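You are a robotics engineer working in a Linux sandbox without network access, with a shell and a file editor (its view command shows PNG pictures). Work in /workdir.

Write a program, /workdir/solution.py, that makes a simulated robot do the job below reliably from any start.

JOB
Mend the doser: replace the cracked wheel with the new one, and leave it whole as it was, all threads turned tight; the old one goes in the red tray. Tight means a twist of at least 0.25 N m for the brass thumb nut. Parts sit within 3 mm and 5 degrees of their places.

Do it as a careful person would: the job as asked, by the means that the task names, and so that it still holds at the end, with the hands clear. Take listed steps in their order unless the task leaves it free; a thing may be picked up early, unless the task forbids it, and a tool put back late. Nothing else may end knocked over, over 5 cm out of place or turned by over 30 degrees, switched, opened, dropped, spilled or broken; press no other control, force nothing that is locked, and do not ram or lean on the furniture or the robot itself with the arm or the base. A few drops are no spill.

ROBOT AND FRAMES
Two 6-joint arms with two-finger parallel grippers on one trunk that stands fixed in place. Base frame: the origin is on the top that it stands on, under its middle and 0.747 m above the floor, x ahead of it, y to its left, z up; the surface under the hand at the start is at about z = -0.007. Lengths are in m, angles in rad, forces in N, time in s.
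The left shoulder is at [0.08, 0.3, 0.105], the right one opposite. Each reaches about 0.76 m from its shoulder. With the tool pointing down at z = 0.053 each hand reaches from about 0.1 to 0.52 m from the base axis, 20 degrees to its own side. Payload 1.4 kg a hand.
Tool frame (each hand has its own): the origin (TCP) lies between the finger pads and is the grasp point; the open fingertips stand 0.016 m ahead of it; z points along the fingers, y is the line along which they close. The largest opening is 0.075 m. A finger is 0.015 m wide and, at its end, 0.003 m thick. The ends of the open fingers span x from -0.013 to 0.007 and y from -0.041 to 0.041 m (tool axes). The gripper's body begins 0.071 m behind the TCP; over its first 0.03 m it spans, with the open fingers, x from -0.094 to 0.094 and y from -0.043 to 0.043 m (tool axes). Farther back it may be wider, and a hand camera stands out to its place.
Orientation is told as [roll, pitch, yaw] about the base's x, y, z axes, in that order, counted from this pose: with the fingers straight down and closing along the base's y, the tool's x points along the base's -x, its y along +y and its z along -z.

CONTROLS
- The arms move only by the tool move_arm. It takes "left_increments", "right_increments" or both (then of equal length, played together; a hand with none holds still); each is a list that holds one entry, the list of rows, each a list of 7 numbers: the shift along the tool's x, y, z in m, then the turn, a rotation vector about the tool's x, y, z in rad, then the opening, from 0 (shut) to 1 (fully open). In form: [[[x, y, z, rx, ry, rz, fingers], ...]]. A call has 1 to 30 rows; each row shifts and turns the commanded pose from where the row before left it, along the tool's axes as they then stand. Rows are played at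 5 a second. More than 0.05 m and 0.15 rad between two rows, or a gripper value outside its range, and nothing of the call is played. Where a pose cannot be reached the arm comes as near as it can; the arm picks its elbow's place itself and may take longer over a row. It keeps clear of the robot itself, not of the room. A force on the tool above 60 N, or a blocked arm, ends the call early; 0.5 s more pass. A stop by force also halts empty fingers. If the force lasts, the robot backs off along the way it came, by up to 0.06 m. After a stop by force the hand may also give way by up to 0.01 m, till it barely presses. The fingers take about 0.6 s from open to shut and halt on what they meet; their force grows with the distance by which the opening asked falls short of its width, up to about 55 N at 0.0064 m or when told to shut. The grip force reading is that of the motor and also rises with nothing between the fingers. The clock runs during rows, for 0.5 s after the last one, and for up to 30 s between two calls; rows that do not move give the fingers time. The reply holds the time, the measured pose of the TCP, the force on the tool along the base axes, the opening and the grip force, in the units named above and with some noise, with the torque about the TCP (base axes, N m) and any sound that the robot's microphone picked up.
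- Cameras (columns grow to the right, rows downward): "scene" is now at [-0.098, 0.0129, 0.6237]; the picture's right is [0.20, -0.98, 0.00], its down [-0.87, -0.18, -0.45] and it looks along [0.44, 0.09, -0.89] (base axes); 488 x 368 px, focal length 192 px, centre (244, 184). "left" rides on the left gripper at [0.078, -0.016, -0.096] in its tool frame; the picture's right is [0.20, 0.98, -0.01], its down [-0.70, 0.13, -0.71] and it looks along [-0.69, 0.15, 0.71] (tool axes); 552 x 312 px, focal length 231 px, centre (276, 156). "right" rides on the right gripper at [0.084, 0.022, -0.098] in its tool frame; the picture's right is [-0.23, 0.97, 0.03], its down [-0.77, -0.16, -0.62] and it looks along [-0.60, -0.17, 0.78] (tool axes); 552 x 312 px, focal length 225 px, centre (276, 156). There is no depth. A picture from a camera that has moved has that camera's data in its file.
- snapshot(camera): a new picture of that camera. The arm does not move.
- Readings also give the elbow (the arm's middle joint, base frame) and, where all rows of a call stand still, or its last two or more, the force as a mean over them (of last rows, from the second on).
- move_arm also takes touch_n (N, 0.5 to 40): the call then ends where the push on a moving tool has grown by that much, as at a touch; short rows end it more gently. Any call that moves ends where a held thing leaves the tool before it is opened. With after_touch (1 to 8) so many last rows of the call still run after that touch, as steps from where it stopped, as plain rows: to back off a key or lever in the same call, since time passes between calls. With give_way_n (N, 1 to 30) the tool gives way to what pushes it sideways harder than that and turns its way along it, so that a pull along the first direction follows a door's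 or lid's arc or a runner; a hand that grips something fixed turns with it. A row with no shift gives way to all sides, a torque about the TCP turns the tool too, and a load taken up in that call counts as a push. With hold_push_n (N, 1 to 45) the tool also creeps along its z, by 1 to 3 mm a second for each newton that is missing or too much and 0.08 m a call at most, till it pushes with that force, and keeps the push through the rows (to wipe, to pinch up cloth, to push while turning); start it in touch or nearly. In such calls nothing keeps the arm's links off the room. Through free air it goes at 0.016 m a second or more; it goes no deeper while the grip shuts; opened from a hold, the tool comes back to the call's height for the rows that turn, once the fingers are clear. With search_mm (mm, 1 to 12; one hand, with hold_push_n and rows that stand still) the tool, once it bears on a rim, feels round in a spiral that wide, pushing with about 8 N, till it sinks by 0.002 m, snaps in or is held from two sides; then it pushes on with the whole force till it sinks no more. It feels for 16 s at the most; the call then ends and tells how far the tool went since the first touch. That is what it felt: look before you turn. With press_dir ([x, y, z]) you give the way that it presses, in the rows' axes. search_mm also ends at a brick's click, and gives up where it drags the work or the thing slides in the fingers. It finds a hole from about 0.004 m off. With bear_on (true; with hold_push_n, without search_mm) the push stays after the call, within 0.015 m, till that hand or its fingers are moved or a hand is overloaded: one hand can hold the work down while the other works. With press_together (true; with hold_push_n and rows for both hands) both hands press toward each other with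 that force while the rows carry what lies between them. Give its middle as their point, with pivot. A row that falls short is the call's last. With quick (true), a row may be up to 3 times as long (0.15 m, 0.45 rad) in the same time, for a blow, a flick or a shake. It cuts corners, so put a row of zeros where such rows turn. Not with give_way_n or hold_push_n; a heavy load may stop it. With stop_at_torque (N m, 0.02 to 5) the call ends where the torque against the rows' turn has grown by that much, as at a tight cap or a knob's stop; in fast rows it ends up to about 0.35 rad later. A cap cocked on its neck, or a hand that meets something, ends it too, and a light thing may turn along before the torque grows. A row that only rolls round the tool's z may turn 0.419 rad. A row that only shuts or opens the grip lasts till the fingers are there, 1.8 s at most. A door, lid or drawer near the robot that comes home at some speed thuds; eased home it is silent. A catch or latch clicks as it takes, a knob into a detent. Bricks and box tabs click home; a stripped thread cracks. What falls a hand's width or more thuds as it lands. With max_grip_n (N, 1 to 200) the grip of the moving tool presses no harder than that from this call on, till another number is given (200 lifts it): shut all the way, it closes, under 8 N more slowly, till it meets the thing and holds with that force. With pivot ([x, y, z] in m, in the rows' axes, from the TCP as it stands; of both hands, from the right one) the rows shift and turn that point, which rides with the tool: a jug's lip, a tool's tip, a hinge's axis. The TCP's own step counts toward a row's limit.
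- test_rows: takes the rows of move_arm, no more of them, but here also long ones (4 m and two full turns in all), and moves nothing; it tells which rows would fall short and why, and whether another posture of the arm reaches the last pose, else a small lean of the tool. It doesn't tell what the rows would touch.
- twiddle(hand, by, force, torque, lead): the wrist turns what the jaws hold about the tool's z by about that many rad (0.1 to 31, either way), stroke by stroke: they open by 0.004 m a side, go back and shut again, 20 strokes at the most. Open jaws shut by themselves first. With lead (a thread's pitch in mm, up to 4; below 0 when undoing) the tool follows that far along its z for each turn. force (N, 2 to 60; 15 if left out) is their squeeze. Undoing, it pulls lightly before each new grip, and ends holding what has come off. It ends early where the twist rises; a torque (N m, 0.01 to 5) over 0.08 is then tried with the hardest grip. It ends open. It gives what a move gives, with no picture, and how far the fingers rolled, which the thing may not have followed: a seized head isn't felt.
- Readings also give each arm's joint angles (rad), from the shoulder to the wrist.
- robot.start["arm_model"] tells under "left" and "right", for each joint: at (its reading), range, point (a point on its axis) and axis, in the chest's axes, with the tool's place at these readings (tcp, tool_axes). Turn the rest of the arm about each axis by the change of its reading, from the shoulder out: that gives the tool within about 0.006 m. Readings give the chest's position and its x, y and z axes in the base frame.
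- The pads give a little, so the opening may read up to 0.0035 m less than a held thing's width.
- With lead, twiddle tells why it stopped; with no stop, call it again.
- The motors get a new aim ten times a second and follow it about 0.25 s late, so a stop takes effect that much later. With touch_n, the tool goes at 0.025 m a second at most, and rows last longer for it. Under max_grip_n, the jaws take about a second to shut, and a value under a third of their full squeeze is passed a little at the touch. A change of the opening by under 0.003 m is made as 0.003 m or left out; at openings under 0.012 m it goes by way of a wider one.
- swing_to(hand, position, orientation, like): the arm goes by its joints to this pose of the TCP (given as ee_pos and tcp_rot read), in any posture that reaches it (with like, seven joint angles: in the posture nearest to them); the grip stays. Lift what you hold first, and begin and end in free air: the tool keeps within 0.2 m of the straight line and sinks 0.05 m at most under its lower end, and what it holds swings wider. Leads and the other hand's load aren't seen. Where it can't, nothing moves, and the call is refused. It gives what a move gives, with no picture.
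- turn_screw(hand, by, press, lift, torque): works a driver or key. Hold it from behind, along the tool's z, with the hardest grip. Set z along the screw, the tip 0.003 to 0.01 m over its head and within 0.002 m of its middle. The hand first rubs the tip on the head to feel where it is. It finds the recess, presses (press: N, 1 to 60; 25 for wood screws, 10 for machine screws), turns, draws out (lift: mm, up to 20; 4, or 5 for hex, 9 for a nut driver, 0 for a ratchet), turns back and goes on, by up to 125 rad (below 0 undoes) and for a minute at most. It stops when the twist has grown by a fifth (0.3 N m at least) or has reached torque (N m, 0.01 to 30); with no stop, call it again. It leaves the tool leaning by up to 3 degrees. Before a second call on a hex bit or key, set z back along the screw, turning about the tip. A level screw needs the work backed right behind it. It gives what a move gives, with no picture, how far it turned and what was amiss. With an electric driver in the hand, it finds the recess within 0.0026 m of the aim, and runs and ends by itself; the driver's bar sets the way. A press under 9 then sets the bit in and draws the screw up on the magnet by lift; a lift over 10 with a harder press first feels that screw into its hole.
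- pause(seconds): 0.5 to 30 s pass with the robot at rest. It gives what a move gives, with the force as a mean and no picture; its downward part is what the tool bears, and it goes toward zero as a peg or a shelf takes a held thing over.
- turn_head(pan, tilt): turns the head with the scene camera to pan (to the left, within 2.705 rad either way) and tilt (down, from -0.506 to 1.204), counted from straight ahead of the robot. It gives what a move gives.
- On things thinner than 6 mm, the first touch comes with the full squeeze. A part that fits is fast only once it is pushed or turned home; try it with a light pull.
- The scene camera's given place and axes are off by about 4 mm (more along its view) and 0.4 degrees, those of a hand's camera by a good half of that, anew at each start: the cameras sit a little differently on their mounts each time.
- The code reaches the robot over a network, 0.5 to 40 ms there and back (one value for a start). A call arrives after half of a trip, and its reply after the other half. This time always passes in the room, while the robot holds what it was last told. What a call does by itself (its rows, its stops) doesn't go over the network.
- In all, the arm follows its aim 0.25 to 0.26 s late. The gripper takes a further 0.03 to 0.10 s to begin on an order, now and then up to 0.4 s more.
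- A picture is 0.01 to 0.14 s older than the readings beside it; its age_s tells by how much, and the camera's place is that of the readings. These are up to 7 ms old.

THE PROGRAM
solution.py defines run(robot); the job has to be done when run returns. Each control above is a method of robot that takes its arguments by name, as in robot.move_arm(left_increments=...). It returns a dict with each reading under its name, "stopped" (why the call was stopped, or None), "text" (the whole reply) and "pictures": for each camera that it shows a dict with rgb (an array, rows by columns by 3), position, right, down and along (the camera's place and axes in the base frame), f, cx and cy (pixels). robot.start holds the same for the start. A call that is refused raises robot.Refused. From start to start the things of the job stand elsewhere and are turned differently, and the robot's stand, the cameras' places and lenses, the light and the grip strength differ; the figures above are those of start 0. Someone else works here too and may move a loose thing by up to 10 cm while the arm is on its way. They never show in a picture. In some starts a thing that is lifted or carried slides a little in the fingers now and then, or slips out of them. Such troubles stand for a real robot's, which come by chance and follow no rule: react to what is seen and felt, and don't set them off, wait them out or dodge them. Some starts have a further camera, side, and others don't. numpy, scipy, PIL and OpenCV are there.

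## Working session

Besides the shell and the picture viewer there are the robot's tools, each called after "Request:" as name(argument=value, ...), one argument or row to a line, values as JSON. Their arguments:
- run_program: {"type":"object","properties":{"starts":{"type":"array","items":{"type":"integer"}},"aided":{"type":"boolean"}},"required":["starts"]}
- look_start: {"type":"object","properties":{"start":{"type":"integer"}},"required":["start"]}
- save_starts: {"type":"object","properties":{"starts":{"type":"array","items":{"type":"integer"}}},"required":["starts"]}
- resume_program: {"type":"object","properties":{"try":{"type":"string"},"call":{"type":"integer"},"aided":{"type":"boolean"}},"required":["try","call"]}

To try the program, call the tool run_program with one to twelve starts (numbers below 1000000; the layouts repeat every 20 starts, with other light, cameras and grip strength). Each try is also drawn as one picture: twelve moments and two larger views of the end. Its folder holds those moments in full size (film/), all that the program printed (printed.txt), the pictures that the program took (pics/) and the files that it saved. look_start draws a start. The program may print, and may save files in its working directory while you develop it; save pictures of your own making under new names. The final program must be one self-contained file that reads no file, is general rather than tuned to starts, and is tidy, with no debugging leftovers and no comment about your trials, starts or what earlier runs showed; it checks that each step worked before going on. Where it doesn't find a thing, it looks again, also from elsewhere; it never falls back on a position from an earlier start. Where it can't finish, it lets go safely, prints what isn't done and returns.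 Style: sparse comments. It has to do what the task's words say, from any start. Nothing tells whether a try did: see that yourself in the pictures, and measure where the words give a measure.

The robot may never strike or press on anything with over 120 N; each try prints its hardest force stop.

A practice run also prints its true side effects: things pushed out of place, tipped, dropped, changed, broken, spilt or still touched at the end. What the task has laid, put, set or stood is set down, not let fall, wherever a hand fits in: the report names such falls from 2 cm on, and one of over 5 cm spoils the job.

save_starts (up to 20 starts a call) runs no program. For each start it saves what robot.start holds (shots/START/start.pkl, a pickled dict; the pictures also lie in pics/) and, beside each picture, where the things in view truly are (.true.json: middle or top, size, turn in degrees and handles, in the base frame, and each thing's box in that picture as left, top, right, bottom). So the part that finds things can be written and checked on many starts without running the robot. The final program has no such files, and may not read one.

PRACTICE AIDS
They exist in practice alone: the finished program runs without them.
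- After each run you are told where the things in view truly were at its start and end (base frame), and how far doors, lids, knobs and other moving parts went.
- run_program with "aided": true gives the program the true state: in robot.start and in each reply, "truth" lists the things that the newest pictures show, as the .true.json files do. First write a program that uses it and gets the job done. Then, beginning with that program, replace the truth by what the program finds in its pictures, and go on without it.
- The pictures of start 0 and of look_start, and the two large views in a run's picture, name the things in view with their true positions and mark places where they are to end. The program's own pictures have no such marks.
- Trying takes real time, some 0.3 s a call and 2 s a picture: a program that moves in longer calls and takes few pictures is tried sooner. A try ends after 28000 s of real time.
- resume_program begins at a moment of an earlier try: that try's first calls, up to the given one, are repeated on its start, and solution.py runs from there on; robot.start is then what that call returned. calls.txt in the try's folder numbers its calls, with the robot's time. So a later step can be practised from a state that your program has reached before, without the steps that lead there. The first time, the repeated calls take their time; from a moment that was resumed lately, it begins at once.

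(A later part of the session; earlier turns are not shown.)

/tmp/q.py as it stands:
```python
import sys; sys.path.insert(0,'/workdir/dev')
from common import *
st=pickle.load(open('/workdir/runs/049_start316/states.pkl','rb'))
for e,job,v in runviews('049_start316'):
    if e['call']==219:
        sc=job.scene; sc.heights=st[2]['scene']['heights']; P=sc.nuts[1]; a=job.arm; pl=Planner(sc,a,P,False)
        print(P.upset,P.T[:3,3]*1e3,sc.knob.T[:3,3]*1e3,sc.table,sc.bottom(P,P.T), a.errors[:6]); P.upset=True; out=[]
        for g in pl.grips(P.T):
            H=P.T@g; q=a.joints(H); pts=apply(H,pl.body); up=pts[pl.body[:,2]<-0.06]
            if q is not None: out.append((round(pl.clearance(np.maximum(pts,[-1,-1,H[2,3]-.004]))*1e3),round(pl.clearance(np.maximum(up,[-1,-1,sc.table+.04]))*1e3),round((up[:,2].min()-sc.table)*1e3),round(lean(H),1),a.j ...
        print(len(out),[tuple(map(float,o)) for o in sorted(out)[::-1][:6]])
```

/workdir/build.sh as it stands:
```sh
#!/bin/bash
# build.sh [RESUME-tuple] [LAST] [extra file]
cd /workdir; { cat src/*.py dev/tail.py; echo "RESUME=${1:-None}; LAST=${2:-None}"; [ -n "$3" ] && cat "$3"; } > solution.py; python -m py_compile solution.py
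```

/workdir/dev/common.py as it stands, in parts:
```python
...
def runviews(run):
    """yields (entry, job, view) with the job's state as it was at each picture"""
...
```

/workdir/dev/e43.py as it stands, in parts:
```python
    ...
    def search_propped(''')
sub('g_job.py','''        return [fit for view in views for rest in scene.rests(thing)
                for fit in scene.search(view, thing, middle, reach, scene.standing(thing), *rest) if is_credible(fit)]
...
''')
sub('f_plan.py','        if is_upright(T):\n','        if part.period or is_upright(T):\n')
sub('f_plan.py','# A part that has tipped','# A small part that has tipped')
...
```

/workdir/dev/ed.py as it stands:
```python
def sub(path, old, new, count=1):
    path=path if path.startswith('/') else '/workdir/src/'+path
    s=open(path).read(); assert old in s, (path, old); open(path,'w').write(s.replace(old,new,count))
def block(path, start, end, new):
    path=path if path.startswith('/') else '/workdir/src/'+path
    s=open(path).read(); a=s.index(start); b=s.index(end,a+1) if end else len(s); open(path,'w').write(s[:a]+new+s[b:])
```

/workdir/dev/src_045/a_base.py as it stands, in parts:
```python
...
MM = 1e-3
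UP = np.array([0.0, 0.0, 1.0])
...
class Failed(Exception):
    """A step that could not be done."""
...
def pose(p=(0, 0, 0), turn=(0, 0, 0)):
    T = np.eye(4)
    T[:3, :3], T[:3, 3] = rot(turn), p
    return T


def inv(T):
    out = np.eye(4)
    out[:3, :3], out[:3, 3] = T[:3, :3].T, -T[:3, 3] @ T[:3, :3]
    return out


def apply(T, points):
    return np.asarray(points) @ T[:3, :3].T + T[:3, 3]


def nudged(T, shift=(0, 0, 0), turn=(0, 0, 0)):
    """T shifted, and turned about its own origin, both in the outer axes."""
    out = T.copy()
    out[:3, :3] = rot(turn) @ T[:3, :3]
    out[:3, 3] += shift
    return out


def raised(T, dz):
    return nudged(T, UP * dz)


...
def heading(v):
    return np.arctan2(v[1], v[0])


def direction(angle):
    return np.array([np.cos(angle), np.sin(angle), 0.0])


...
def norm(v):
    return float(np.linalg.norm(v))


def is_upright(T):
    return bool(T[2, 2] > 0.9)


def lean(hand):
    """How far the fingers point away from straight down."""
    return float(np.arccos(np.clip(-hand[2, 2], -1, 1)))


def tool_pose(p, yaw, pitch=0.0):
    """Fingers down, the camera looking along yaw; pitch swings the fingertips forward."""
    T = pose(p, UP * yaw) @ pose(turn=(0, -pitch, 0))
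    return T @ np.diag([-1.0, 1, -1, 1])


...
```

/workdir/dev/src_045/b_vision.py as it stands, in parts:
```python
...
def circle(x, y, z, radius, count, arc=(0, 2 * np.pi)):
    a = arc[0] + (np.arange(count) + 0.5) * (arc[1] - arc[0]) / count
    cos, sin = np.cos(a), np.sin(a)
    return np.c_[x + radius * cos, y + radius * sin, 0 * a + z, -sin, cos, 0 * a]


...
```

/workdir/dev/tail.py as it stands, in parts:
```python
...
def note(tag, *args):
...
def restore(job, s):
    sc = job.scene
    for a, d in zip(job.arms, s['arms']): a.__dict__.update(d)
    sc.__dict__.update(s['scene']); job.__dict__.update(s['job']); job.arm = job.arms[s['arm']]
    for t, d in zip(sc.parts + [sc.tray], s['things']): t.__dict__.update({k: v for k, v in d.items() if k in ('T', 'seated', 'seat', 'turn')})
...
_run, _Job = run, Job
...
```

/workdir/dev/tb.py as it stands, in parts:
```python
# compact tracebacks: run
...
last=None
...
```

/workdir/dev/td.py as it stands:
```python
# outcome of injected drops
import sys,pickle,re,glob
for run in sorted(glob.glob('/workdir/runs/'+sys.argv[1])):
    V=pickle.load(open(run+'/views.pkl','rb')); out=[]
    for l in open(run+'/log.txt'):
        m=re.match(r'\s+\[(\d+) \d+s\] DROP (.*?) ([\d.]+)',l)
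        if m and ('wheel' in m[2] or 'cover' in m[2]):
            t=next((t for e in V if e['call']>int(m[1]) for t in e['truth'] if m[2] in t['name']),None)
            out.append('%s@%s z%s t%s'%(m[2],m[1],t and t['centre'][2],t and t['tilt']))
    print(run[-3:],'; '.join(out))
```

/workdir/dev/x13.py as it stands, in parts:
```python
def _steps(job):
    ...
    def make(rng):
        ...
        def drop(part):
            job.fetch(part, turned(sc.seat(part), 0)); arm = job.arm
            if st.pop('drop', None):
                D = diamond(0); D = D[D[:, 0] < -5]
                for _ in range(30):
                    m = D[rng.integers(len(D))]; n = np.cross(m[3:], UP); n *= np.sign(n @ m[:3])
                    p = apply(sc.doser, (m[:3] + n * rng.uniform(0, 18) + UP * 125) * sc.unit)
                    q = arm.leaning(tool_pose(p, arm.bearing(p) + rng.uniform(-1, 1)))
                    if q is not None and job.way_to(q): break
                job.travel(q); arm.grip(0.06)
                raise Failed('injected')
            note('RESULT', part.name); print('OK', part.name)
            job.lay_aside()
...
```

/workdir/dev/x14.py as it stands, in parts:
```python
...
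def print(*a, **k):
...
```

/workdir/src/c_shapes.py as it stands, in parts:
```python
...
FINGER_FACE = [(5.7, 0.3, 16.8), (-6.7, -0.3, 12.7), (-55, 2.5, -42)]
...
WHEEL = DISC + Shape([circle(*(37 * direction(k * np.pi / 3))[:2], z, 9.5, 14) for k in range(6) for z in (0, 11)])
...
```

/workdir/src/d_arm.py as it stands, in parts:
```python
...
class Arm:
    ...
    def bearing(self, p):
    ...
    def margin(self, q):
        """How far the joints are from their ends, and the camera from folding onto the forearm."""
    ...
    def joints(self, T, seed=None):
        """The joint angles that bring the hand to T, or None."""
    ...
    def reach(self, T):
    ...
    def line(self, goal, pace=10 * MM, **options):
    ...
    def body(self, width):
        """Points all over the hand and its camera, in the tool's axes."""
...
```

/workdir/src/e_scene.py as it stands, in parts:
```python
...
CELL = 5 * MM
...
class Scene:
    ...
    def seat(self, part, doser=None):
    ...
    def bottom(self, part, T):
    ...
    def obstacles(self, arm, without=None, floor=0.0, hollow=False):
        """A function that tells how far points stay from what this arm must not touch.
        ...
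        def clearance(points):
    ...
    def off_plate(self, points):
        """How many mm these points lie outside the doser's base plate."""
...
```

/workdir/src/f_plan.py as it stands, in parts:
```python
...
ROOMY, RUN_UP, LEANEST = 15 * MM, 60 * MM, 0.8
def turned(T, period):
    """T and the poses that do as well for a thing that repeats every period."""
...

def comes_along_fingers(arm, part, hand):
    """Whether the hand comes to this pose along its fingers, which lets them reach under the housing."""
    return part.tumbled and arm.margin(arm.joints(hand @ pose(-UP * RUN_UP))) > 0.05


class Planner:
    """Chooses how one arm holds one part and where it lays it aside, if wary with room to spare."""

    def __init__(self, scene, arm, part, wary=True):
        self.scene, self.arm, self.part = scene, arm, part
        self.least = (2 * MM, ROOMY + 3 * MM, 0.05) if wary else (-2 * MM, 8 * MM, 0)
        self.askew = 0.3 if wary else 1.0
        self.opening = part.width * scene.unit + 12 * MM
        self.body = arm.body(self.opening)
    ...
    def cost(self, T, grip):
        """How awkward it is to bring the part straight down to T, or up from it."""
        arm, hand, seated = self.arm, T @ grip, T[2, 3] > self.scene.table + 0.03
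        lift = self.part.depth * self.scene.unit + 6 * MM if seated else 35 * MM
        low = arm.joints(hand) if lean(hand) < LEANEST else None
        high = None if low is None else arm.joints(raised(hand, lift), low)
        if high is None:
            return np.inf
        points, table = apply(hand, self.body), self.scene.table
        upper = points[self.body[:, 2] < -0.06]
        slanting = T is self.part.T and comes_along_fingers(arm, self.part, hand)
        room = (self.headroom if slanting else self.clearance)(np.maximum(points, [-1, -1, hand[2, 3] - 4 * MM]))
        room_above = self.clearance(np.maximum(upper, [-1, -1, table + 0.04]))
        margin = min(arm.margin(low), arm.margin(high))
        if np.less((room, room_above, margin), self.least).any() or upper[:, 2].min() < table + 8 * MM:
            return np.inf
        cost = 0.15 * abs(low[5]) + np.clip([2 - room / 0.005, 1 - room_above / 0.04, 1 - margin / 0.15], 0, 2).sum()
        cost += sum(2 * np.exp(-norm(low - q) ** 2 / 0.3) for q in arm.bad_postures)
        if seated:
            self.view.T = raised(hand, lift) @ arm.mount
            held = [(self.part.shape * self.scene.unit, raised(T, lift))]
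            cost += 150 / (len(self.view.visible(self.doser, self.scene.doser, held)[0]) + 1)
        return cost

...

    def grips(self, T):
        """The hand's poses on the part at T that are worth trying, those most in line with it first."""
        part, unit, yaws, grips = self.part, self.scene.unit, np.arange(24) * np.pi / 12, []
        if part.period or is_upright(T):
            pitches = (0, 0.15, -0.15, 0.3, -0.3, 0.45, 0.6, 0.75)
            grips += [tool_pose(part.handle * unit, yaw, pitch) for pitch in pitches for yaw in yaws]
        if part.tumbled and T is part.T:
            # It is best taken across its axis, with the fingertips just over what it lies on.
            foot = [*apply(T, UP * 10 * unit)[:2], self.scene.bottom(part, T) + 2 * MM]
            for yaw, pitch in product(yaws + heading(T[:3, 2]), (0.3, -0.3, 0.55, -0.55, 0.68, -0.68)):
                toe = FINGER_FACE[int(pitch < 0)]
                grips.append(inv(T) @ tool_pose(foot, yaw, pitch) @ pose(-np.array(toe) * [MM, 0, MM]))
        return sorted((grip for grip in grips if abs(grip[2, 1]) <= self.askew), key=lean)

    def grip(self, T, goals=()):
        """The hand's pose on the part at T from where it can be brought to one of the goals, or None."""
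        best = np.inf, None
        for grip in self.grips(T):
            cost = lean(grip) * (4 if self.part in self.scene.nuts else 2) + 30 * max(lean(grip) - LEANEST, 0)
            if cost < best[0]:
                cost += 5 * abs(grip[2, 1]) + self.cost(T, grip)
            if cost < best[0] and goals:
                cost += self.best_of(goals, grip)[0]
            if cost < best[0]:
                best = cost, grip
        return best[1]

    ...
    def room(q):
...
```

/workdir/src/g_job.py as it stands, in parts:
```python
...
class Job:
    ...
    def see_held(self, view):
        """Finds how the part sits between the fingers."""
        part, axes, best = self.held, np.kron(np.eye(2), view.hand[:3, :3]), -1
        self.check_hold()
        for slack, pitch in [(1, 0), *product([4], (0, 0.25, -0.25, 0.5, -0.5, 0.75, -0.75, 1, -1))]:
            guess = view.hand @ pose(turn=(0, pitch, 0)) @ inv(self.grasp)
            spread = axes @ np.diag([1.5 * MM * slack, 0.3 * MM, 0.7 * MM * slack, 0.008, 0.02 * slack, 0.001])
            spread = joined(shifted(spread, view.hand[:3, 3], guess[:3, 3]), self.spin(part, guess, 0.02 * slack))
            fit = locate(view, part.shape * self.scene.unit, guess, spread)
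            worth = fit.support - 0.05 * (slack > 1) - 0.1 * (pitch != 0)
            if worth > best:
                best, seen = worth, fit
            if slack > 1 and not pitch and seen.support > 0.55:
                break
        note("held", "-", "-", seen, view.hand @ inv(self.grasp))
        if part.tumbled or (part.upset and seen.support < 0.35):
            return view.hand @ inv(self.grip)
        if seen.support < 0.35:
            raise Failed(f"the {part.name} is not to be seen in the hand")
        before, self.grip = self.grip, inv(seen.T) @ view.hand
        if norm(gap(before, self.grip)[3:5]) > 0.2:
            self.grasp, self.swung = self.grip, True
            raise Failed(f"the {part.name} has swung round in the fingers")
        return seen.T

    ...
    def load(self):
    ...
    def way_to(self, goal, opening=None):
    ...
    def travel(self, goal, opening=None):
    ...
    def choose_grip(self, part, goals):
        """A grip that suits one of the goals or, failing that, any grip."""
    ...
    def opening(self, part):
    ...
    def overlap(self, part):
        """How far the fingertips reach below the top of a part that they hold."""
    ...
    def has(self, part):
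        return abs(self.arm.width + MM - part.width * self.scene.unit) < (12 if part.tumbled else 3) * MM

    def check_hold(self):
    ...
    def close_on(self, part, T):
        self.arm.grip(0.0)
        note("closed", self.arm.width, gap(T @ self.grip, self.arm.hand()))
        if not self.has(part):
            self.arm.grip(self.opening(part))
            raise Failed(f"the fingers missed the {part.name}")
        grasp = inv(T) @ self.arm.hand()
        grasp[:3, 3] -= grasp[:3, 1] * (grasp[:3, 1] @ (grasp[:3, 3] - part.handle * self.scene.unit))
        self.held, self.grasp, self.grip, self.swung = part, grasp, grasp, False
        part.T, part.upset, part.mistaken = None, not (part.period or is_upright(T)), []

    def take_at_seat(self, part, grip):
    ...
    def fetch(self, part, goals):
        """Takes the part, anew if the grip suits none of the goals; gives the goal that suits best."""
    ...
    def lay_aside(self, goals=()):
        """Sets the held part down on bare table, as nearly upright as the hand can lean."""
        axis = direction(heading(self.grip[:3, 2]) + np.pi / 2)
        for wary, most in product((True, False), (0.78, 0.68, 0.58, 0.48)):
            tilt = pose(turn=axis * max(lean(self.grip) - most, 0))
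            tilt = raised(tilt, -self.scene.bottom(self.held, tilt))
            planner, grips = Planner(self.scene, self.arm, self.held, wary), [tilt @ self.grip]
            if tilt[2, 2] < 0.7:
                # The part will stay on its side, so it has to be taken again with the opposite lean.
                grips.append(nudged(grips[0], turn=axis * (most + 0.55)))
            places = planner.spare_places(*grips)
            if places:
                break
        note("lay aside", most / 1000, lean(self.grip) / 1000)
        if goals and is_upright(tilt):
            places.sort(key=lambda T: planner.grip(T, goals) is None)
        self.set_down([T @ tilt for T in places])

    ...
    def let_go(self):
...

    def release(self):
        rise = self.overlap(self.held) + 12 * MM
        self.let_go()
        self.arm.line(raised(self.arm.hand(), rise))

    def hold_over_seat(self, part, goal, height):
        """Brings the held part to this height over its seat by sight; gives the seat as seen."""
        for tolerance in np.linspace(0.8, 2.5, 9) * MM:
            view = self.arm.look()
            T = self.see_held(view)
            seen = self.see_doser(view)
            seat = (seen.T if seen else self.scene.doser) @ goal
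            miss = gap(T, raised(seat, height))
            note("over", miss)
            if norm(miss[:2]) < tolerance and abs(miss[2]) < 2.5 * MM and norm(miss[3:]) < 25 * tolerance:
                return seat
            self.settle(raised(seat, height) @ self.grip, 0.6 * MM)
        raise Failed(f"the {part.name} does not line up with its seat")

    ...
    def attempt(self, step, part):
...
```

```bash
cd /workdir/dev; export OMP_NUM_THREADS=1 OPENBLAS_NUM_THREADS=1; cat >> /tmp/q.py <<'E'
        for g in pl.grips(P.T)[:48]:
            H=P.T@g; q=a.joints(H); pts=apply(H,pl.body); d=np.hypot(*(pts[:,:2]-sc.knob.T[:2,3]).T)[pts[:,2]<sc.table+.024].min()
            if abs(H[0,1])<0.3: print('x',H[:3,0],'z',H[:3,2],H[:3,3]*1e3,'d%.0f'%(d*1e3),'%.0f'%(pl.clearance(np.maximum(pts,[-1,-1,H[2,3]-.004]))*1e3),q)
E
python /tmp/q.py | tail -n +3
```

```text
x [0.78 0.02 0.63] z [ 0.63  0.02 -0.78] [229.09 312.5   11.06] d23 -44 None
x [-0.78 -0.02 -0.63] z [ 0.63  0.02 -0.78] [225.74 312.39  13.62] d27 -49 [-0.08 -1.    2.87  0.59  1.55 -0.02]
x [0.74 0.22 0.63] z [ 0.6   0.18 -0.78] [229.21 311.78  11.06] d17 -42 None
x [-0.76  0.18 -0.63] z [ 0.61 -0.14 -0.78] [225.9  313.99  13.62] d25 -47 [-0.28 -0.93  2.85  0.61  1.28 -0.39]
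x [-0.74 -0.22 -0.63] z [ 0.6   0.18 -0.78] [226.   310.81  13.62] d22 -49 [ 0.12 -0.96  2.86  0.6   1.84  0.35]
x [ 0.76 -0.18  0.63] z [ 0.61 -0.14 -0.78] [229.17 313.22  11.06] d21 -44 None
x [ 0.74  0.22 -0.63] z [-0.6  -0.18 -0.78] [237.74 314.34  13.62] d11 -0 None
x [-0.76  0.18  0.63] z [-0.61  0.14 -0.78] [234.57 311.94  11.06] d13 -36 [ 0.08  0.56  1.94  1.33  1.69 -0.1 ]
x [-0.74 -0.22  0.63] z [-0.6  -0.18 -0.78] [234.53 313.38  11.06] d8 -7 [-0.16  0.56  1.93  1.33  1.51  0.13]
x [ 0.76 -0.18 -0.63] z [-0.61  0.14 -0.78] [237.84 311.17  13.62] d16 -12 None
x [ 0.78  0.02 -0.63] z [-0.63 -0.02 -0.78] [238.   312.76  13.62] d18 4 None
x [-0.78 -0.02  0.63] z [-0.63 -0.02 -0.78] [234.64 312.66  11.06] d16 -10 [-0.04  0.57  1.92  1.34  1.6   0.01]
```

```bash
cd /workdir/dev; export OMP_NUM_THREADS=1 OPENBLAS_NUM_THREADS=1; python - <<'E'
from ed import *
block('f_plan.py','def comes_along_fingers','class Planner','''def comes_along_fingers(arm, part, hand):
    """Whether the hand comes to a fallen part along its fingers, which lets them reach under things."""
    return part.upset and arm.margin(arm.joints(hand @ pose(-UP * RUN_UP))) > 0.05


def by_faces(grip):
    """Whether the fingers close along the part's axis rather than across it."""
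    return bool(abs(grip[2, 1]) > 0.5)


''')
block('f_plan.py','        arm, hand, seated = self.arm','        high = None if','''        arm, hand, lying = self.arm, T @ grip, T is self.part.T
        slanting = lying and lean(hand) < 1.2 and comes_along_fingers(arm, self.part, hand)
        seated = not lying and T[2, 3] > self.scene.table + 0.03
        lift = self.part.depth * self.scene.unit + 6 * MM if seated else 35 * MM
        low = arm.joints(hand) if slanting or lean(hand) < LEANEST else None
''')
sub('f_plan.py','''        slanting = T is self.part.T and comes_along_fingers(arm, self.part, hand)
''','')
block('f_plan.py','    def grips(self, T)','    def grip(self','''    def grips(self, T):
        """The hand's poses on the part at T that are worth trying."""
        part, unit, yaws = self.part, self.scene.unit, np.arange(24) * np.pi / 12
        if part.period or is_upright(T):
            for pitch, yaw in product((0, 0.15, -0.15, 0.3, -0.3, 0.45, 0.6, 0.75), yaws):
                yield tool_pose(part.handle * unit, yaw, pitch)
        if part.tumbled and T is part.T:
            # It is best taken across its axis, with the fingertips just over what it lies on.
            foot = [*apply(T, UP * 10 * unit)[:2], self.scene.bottom(part, T) + 2 * MM]
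            for pitch, yaw in product((0, 0.15, -0.15, 0.3, -0.3, 0.55, -0.55, 0.68, -0.68), yaws + heading(T[:3, 2])):
                toe = FINGER_FACE[int(pitch < 0)] if abs(pitch) > 0.2 else (0, 0, 17)
                grip = inv(T) @ tool_pose(foot, yaw, pitch) @ pose(-np.array(toe) * [MM, 0, MM])
                if abs(grip[2, 1]) <= self.askew:
                    yield grip
        elif part.shape is WHEEL and not is_upright(T):
            # A wheel that has turned over is taken by its faces, at the rim between two pockets.
            for k, slant, skew, roll in product(range(6), (0, 0.2, 0.4, 0.6, 0.8), (0, 0.35, -0.35), (1, -1)):
                rim = pose(turn=UP * (k + 0.5) * np.pi / 3) @ tool_pose((-42 * unit, 0, 0), skew, np.pi / 2 + slant)
                grip = rim @ pose(-UP * 8 * MM, UP * roll * np.pi / 2)
                if lean(T @ grip) < 1.2 and comes_along_fingers(self.arm, part, T @ grip):
                    yield grip

''')
sub('f_plan.py','        for grip in self.grips(T):','        for grip in sorted(self.grips(T), key=lean):')
sub('g_job.py','''        grasp[:3, 3] -= grasp[:3, 1] * (grasp[:3, 1] @ (grasp[:3, 3] - part.handle * self.scene.unit))
        self.held, self.grasp, self.grip, self.swung = part, grasp, grasp, False
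        part.T, part.upset, part.mistaken = None, not (part.period or is_upright(T)), []
''','''        middle, upset = part.handle, by_faces(grasp) if part.period else not is_upright(T)
        if upset and part.period:
            middle, grasp = UP * 5.5, nudged(grasp, turn=np.cross(grasp[:3, 1], UP) * np.sign(grasp[2, 1]))
        elif upset:
            middle = UP * 10
        grasp[:3, 3] -= grasp[:3, 1] * (grasp[:3, 1] @ (grasp[:3, 3] - middle * self.scene.unit))
        self.held, self.grasp, self.grip, self.swung = part, grasp, grasp, False
        part.T, part.upset, part.mistaken = None, upset, []
''')
sub('g_job.py','if part.tumbled or (part.upset and seen.support < 0.35):','if part.tumbled or by_faces(self.grasp) or (part.upset and seen.support < 0.35):')
sub('g_job.py','''            if tilt[2, 2] < 0.7:
''','''            if self.held.tumbled and tilt[2, 2] < 0.7:
''')
block('g_job.py','    def release(self','    def hold_over_seat','''    def release(self):
        """Lets go and draws back, along the fingers if one of them lies under the part."""
        rise = self.overlap(self.held) + 12 * MM
        self.let_go()
        hand = self.arm.hand()
        self.arm.line(hand @ pose(-UP * RUN_UP) if abs(hand[2, 1]) > 0.3 else raised(hand, rise))

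''')
E
cat > t25.py <<'E'
# offline: overturned wheels; grip, way, and a place to right them?
from common import *
import common
rng=np.random.default_rng(int(sys.argv[1])); res=[]
for run in sys.argv[3:]:
    states=pickle.load(open('/workdir/runs/'+run+'/states.pkl','rb'))
    e,job,v=next(runviews(run)); sc=job.scene; job.use=lambda a: setattr(job,'arm',a)
    for n in range(int(sys.argv[2])):
        common.restore(job,copy.deepcopy(states[5])); P=sc.new
        while True:
            s=rng.uniform(); p=P.T[:3,3]*s+(1-s)*sc.doser[:3,3]+direction(rng.uniform(0,7))*rng.uniform(0,.12)
            if sc.off_plate(p)>40 and sc.obstacles(job.arm,P)(circle(*p[:2],sc.table+.008,.05,12)[:,:3])>0.002: break
        tilt=rng.choice([np.pi,2.67]); T=pose(turn=UP*rng.uniform(0,7))@pose(turn=(0,tilt,0))@pose(turn=UP*rng.uniform(0,7))
        P.T=T=nudged(T,[*p[:2],sc.table-sc.bottom(P,T)]); P.upset=True; t0=time.time(); near=job.arm
        try:
            G=job.choose_grip(P,turned(sc.seat(P),P.period)); a=job.arm
            if a is not near: a.q=a.rest
            r='ok' if job.way_to(a.reach(T@G@pose(-UP*0.06)),job.opening(P)+0.008) else 'NOWAY'
            r+=' far'*(a is not near)+' d%.1f l%.2f'%(lean(G)-np.pi/2,lean(T@G))
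            a.q=a.reach(T@G); a.grip=lambda o:None; a.width=0.011; job.grip=G; job.close_on(P,T); a.q=a.reach(raised(T@G,.012))
            def sd(places): 
                global r
                r+=' p%d w%d t%.0f'%(len(places),sum(bool(job.way_to(a.reach(raised(X@job.grip,.03)))) for X in places[:2]),np.degrees(np.pi-lean(places[0])) if places else 0)
            job.set_down=sd; job.lay_aside()
        except Failed as x: r='NONE'
        print('t%.1f out%.2f %s %.0fs;'%(tilt,norm((p-near.chain.base)[:2]),r,time.time()-t0),end=' ',flush=True)
    print()
E
python t25.py 0 5 046_start341 043_start320 > /tmp/o1 & python t25.py 1 5 043_start322 043_start325; wait; cat /tmp/o1
```

```text
t2.7 out0.16 NONE 2s; t2.7 out0.20 NONE 2s; t3.1 out0.15 NONE 2s; t2.7 out0.21 NONE 2s; t2.7 out0.13 NONE 2s; 
t3.1 out0.32 NONE 2s; t3.1 out0.39 NONE 3s; t2.7 out0.39 NONE 2s; t2.7 out0.36 NONE 2s; t3.1 out0.35 NONE 2s; 
t2.7 out0.32 NONE 2s; t2.7 out0.39 NONE 2s; t2.7 out0.38 NONE 2s; t2.7 out0.26 NONE 2s; t2.7 out0.32 NONE 2s; 
t2.7 out0.31 NONE 10s; t2.7 out0.39 NONE 1s; t2.7 out0.33 NONE 6s; t3.1 out0.33 NONE 2s; t3.1 out0.37 NONE 2s; 
```

```bash
cd /workdir/dev; export OMP_NUM_THREADS=1 OPENBLAS_NUM_THREADS=1; python - <<'E'
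from ed import *
sub('g_job.py','''        return abs(self.arm.width + MM - part.width * self.scene.unit) < (12 if part.tumbled else 3) * MM
''','''        return abs(self.arm.width + MM - part.width * self.scene.unit) < (15 if part.upset else 3) * MM
''')
E
python t25.py 0 5 046_start341 043_start320 > /tmp/o1 & python t25.py 1 5 043_start322 043_start325; wait; cat /tmp/o1
```

```text
t2.7 out0.16 ok d0.8 l0.40 p6 w2 t50 6s; t2.7 out0.20 ok d0.8 l0.30 p6 w2 t50 7s; t3.1 out0.15 ok far d0.8 l0.77 p6 w2 t50 3s; t2.7 out0.21 NONE 2s; t2.7 out0.13 ok d0.8 l0.30 p6 w2 t50 6s; 
t3.1 out0.32 ok d0.8 l0.77 p6 w2 t50 7s; t3.1 out0.39 ok d0.6 l0.97 p6 w2 t47 13s; t2.7 out0.39 ok d0.4 l0.74 p6 w2 t46 8s; t2.7 out0.36 ok d0.2 l0.90 p6 w2 t45 8s; t3.1 out0.35 ok d0.6 l0.97 p6 w2 t47 7s; 
t2.7 out0.32 ok d0.4 l1.07 p6 w2 t46 9s; t2.7 out0.39 ok d0.6 l0.84 p6 w2 t47 9s; t2.7 out0.38 ok d0.0 l1.15 p6 w2 t45 11s; t2.7 out0.26 ok d0.8 l0.74 p6 w2 t50 8s; t2.7 out0.32 ok d0.8 l1.09 p6 w2 t50 9s; 
t2.7 out0.31 ok far d0.0 l1.12 p6 w2 t45 16s; t2.7 out0.39 ok d0.8 l0.60 p6 w2 t50 3s; t2.7 out0.33 ok far d0.8 l0.77 p6 w2 t50 23s; t3.1 out0.33 ok d0.6 l0.97 p6 w2 t47 4s; t3.1 out0.37 ok far d0.6 l0.97 p6 w2 t47 9s; 
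```

```bash
cd /workdir/dev; cat > x15.py <<'E'
def _steps(job):
    sc = job.scene
    def make(rng):
        st = {'drop': True}
        def drop(part):
            job.fetch(part, turned(sc.seat(part), 0)); arm = job.arm
            if st.pop('drop', None):
                for _ in range(300):
                    b = arm.bearing(sc.doser[:3, 3]) + rng.uniform(-1.5, 1.5); p = arm.chain.base * [1, 1, 0] + direction(b) * rng.uniform(.25, .42)
                    i, j, _ = ((p - sc.ground[0, 0]) / CELL).round().astype(int)
                    if sc.room[i, j] < 0.07 or norm((p - sc.tray.T[:3, 3])[:2]) < 0.17: continue
                    q = arm.joints(tool_pose(p + UP * 0.15, b + rng.uniform(-1.2, 1.2), 1.75))
                    if q is not None and sc.obstacles(arm)(apply(arm.hand(q), job.body())) > 0.01 and job.way_to(q): break
                else: print('no pose'); return job.lay_aside()
                job.travel(q); note('DROP', part.name, 0); arm.grip(0.06)
                raise Failed('injected')
            note('RESULT', part.name); print('OK', part.name)
            job.lay_aside()
        return drop
    def series(p):
        rng = np.random.default_rng(int(abs(sc.doser[0, 3]) * 1e7) % 1000)
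        for _ in range(3):
            note('=== step', 0, p.name)
            _Job.attempt(job, make(rng), p)
    def guarded(p):
        try: series(p)
        except Failed as e: print('GAVE UP', e)
    return [('drop', guarded, sc.new)]
_Job.steps = _steps
_print = print
def print(*a, **k):
    if 'Trouble' not in str(a) or k: _print(*a, **k)
E
sed -i 's/job.fetch(part, turned(sc.seat(part), 0))/job.fetch(part, turned(raised(sc.seat(part), 0.04), 0))/' x15.py
cd ..; ./build.sh None None dev/x15.py
```

```text
(no output)
```

Request:
run_program(
  starts=[310,314,318,319],
  aided=true,
)

```text
start 310: the program ran to its end; ended at 412 s after 182 calls; force stops 0; side effects: none; picture: runs/050_start310/film.png
truly, at the start (base frame, m): new wheel middle [0.158, -0.207, 0.009], turned 93.0 degrees; doser cover middle [0.314, -0.095, 0.091], turned -88.0 degrees; brass thumb nut middle [0.311, -0.015, 0.076], turned -88.0 degrees; brass thumb nut middle [0.317, -0.175, 0.076], turned -88.0 degrees; black doser knob middle [0.314, -0.095, 0.097], turned -88.0 degrees; cracked wheel middle [0.314, -0.095, 0.067], turned -88.0 degrees; red tray top [0.268, 0.157, -0.004], turned -96.0 degrees; red tray middle [0.268, 0.157, 0.004], turned -96.0 degrees; leaflet middle [0.651, -0.033, 0.122], turned -84.0 degrees
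truly, at the end (base frame, m): new wheel middle [0.153, -0.073, 0.009], turned -130.0 degrees; doser cover middle [0.314, -0.095, 0.091], turned -88.0 degrees; brass thumb nut middle [0.311, -0.015, 0.076], turned -88.0 degrees; brass thumb nut middle [0.317, -0.175, 0.076], turned -88.0 degrees; black doser knob middle [0.314, -0.095, 0.097], turned -88.0 degrees; cracked wheel middle [0.314, -0.095, 0.067], turned -88.0 degrees; red tray top [0.268, 0.157, -0.004], turned -96.0 degrees; red tray middle [0.268, 0.157, 0.004], turned -96.0 degrees
OK new wheel
OK new wheel
OK new wheel
The doser is mended.
calls 182 pics 44 clock 412.1 real 648

start 314: the program ran to its end; ended at 414 s after 175 calls; force stops 0; side effects: none; picture: runs/050_start314/film.png
truly, at the start (base frame, m): doser cover middle [0.3, 0.135, 0.097], turned -137.0 degrees; brass thumb nut middle [0.358, 0.189, 0.082], turned -137.0 degrees; red tray top [0.469, 0.368, 0.003], turned -135.0 degrees; red tray middle [0.469, 0.368, 0.011], turned -135.0 degrees; leaflet middle [0.563, -0.063, 0.122], turned -141.0 degrees
truly, at the end (base frame, m): new wheel middle [0.113, 0.093, 0.016], turned 84.0 degrees; doser cover middle [0.3, 0.135, 0.097], turned -137.0 degrees; brass thumb nut middle [0.358, 0.189, 0.082], turned -137.0 degrees; cracked wheel middle [0.3, 0.135, 0.073], turned -137.0 degrees; red tray top [0.469, 0.368, 0.003], turned -135.0 degrees; red tray middle [0.469, 0.368, 0.011], turned -135.0 degrees; leaflet middle [0.563, -0.063, 0.122], turned -141.0 degrees
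OK new wheel
OK new wheel
OK new wheel
The doser is mended.
calls 175 pics 44 clock 414.4 real 699

start 318: the program ran to its end; ended at 545 s after 234 calls; force stops 0; side effects: none; picture: runs/050_start318/film.png
truly, at the start (base frame, m): new wheel middle [0.306, -0.392, 0.007], turned 127.0 degrees; doser cover middle [0.292, -0.09, 0.087], turned -83.0 degrees; brass thumb nut middle [0.282, -0.012, 0.072], turned -83.0 degrees; brass thumb nut middle [0.301, -0.167, 0.072], turned -83.0 degrees; black doser knob middle [0.292, -0.09, 0.093], turned -83.0 degrees; cracked wheel middle [0.292, -0.09, 0.063], turned -83.0 degrees; red tray top [0.22, 0.18, -0.006], turned -76.0 degrees; red tray middle [0.22, 0.18, 0.003], turned -76.0 degrees; leaflet middle [0.574, -0.125, 0.125], turned -83.0 degrees
truly, at the end (base frame, m): new wheel middle [0.142, -0.051, 0.007], turned -91.0 degrees; doser cover middle [0.292, -0.09, 0.087], turned -83.0 degrees; brass thumb nut middle [0.282, -0.012, 0.072], turned -83.0 degrees; brass thumb nut middle [0.301, -0.167, 0.072], turned -83.0 degrees; black doser knob middle [0.292, -0.09, 0.093], turned -83.0 degrees; cracked wheel middle [0.292, -0.09, 0.063], turned -83.0 degrees; red tray top [0.22, 0.18, -0.006], turned -76.0 degrees; red tray middle [0.22, 0.18, 0.003], turned -76.0 degrees
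OK new wheel
OK new wheel
OK new wheel
The doser is mended.
calls 234 pics 56 clock 545.2 real 878

start 319: the program ran to its end; ended at 961 s after 516 calls; force stops 0; side effects: doser wheel on the floor; picture: runs/050_start319/film.png
truly, at the start (base frame, m): new wheel middle [0.339, -0.438, 0.007], turned -7.0 degrees; doser cover middle [0.341, -0.097, 0.087], turned -84.0 degrees; brass thumb nut middle [0.349, -0.175, 0.073], turned -84.0 degrees; cracked wheel middle [0.341, -0.097, 0.064], turned -84.0 degrees; red tray middle [0.298, 0.19, 0.003], turned -67.0 degrees; leaflet middle [0.612, -0.082, 0.119], turned -66.0 degrees
truly, at the end (base frame, m): doser cover middle [0.341, -0.097, 0.087], turned -84.0 degrees; brass thumb nut middle [0.333, -0.019, 0.073], turned -84.0 degrees; black doser knob middle [0.341, -0.097, 0.094], turned -84.0 degrees; cracked wheel middle [0.341, -0.097, 0.064], turned -84.0 degrees; red tray top [0.298, 0.19, -0.006], turned -67.0 degrees; red tray middle [0.298, 0.19, 0.003], turned -67.0 degrees
OK new wheel
OK new wheel
GAVE UP seven tries with the new wheel came to nothing
The doser is mended.
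calls 516 pics 210 clock 961.4 real 1248
```

```bash
cd /workdir/dev; python td.py '050*'; for s in 310 314 318 319; do echo -n == $s; python tb.py 050_start$s; done
```

```text
310 new wheel@40 z0.009 t0; new wheel@90 z0.009 t0; new wheel@140 z0.009 t0
314 new wheel@38 z0.016 t0; new wheel@85 z0.016 t0; new wheel@135 z0.016 t0
318 new wheel@38 z0.007 t0; new wheel@87 z0.007 t180; new wheel@166 z0.007 t180
319 new wheel@40 z0.01 t153; new wheel@114 z0.007 t0; new wheel@165 zNone tNone
== 310 [31 wheel] [31 wheel] [83 wheel] [131 wheel]
== 314 [31 wheel] [31 wheel] [75 wheel] [125 wheel]
== 318 [31 wheel] [31 wheel] [77 wheel] [157 wheel]
== 319 [31 wheel] [31 wheel] [106 wheel] [155 wheel]
   pick_up>hunt the new wheel is not in sight @225 283 341 399 457 515
```

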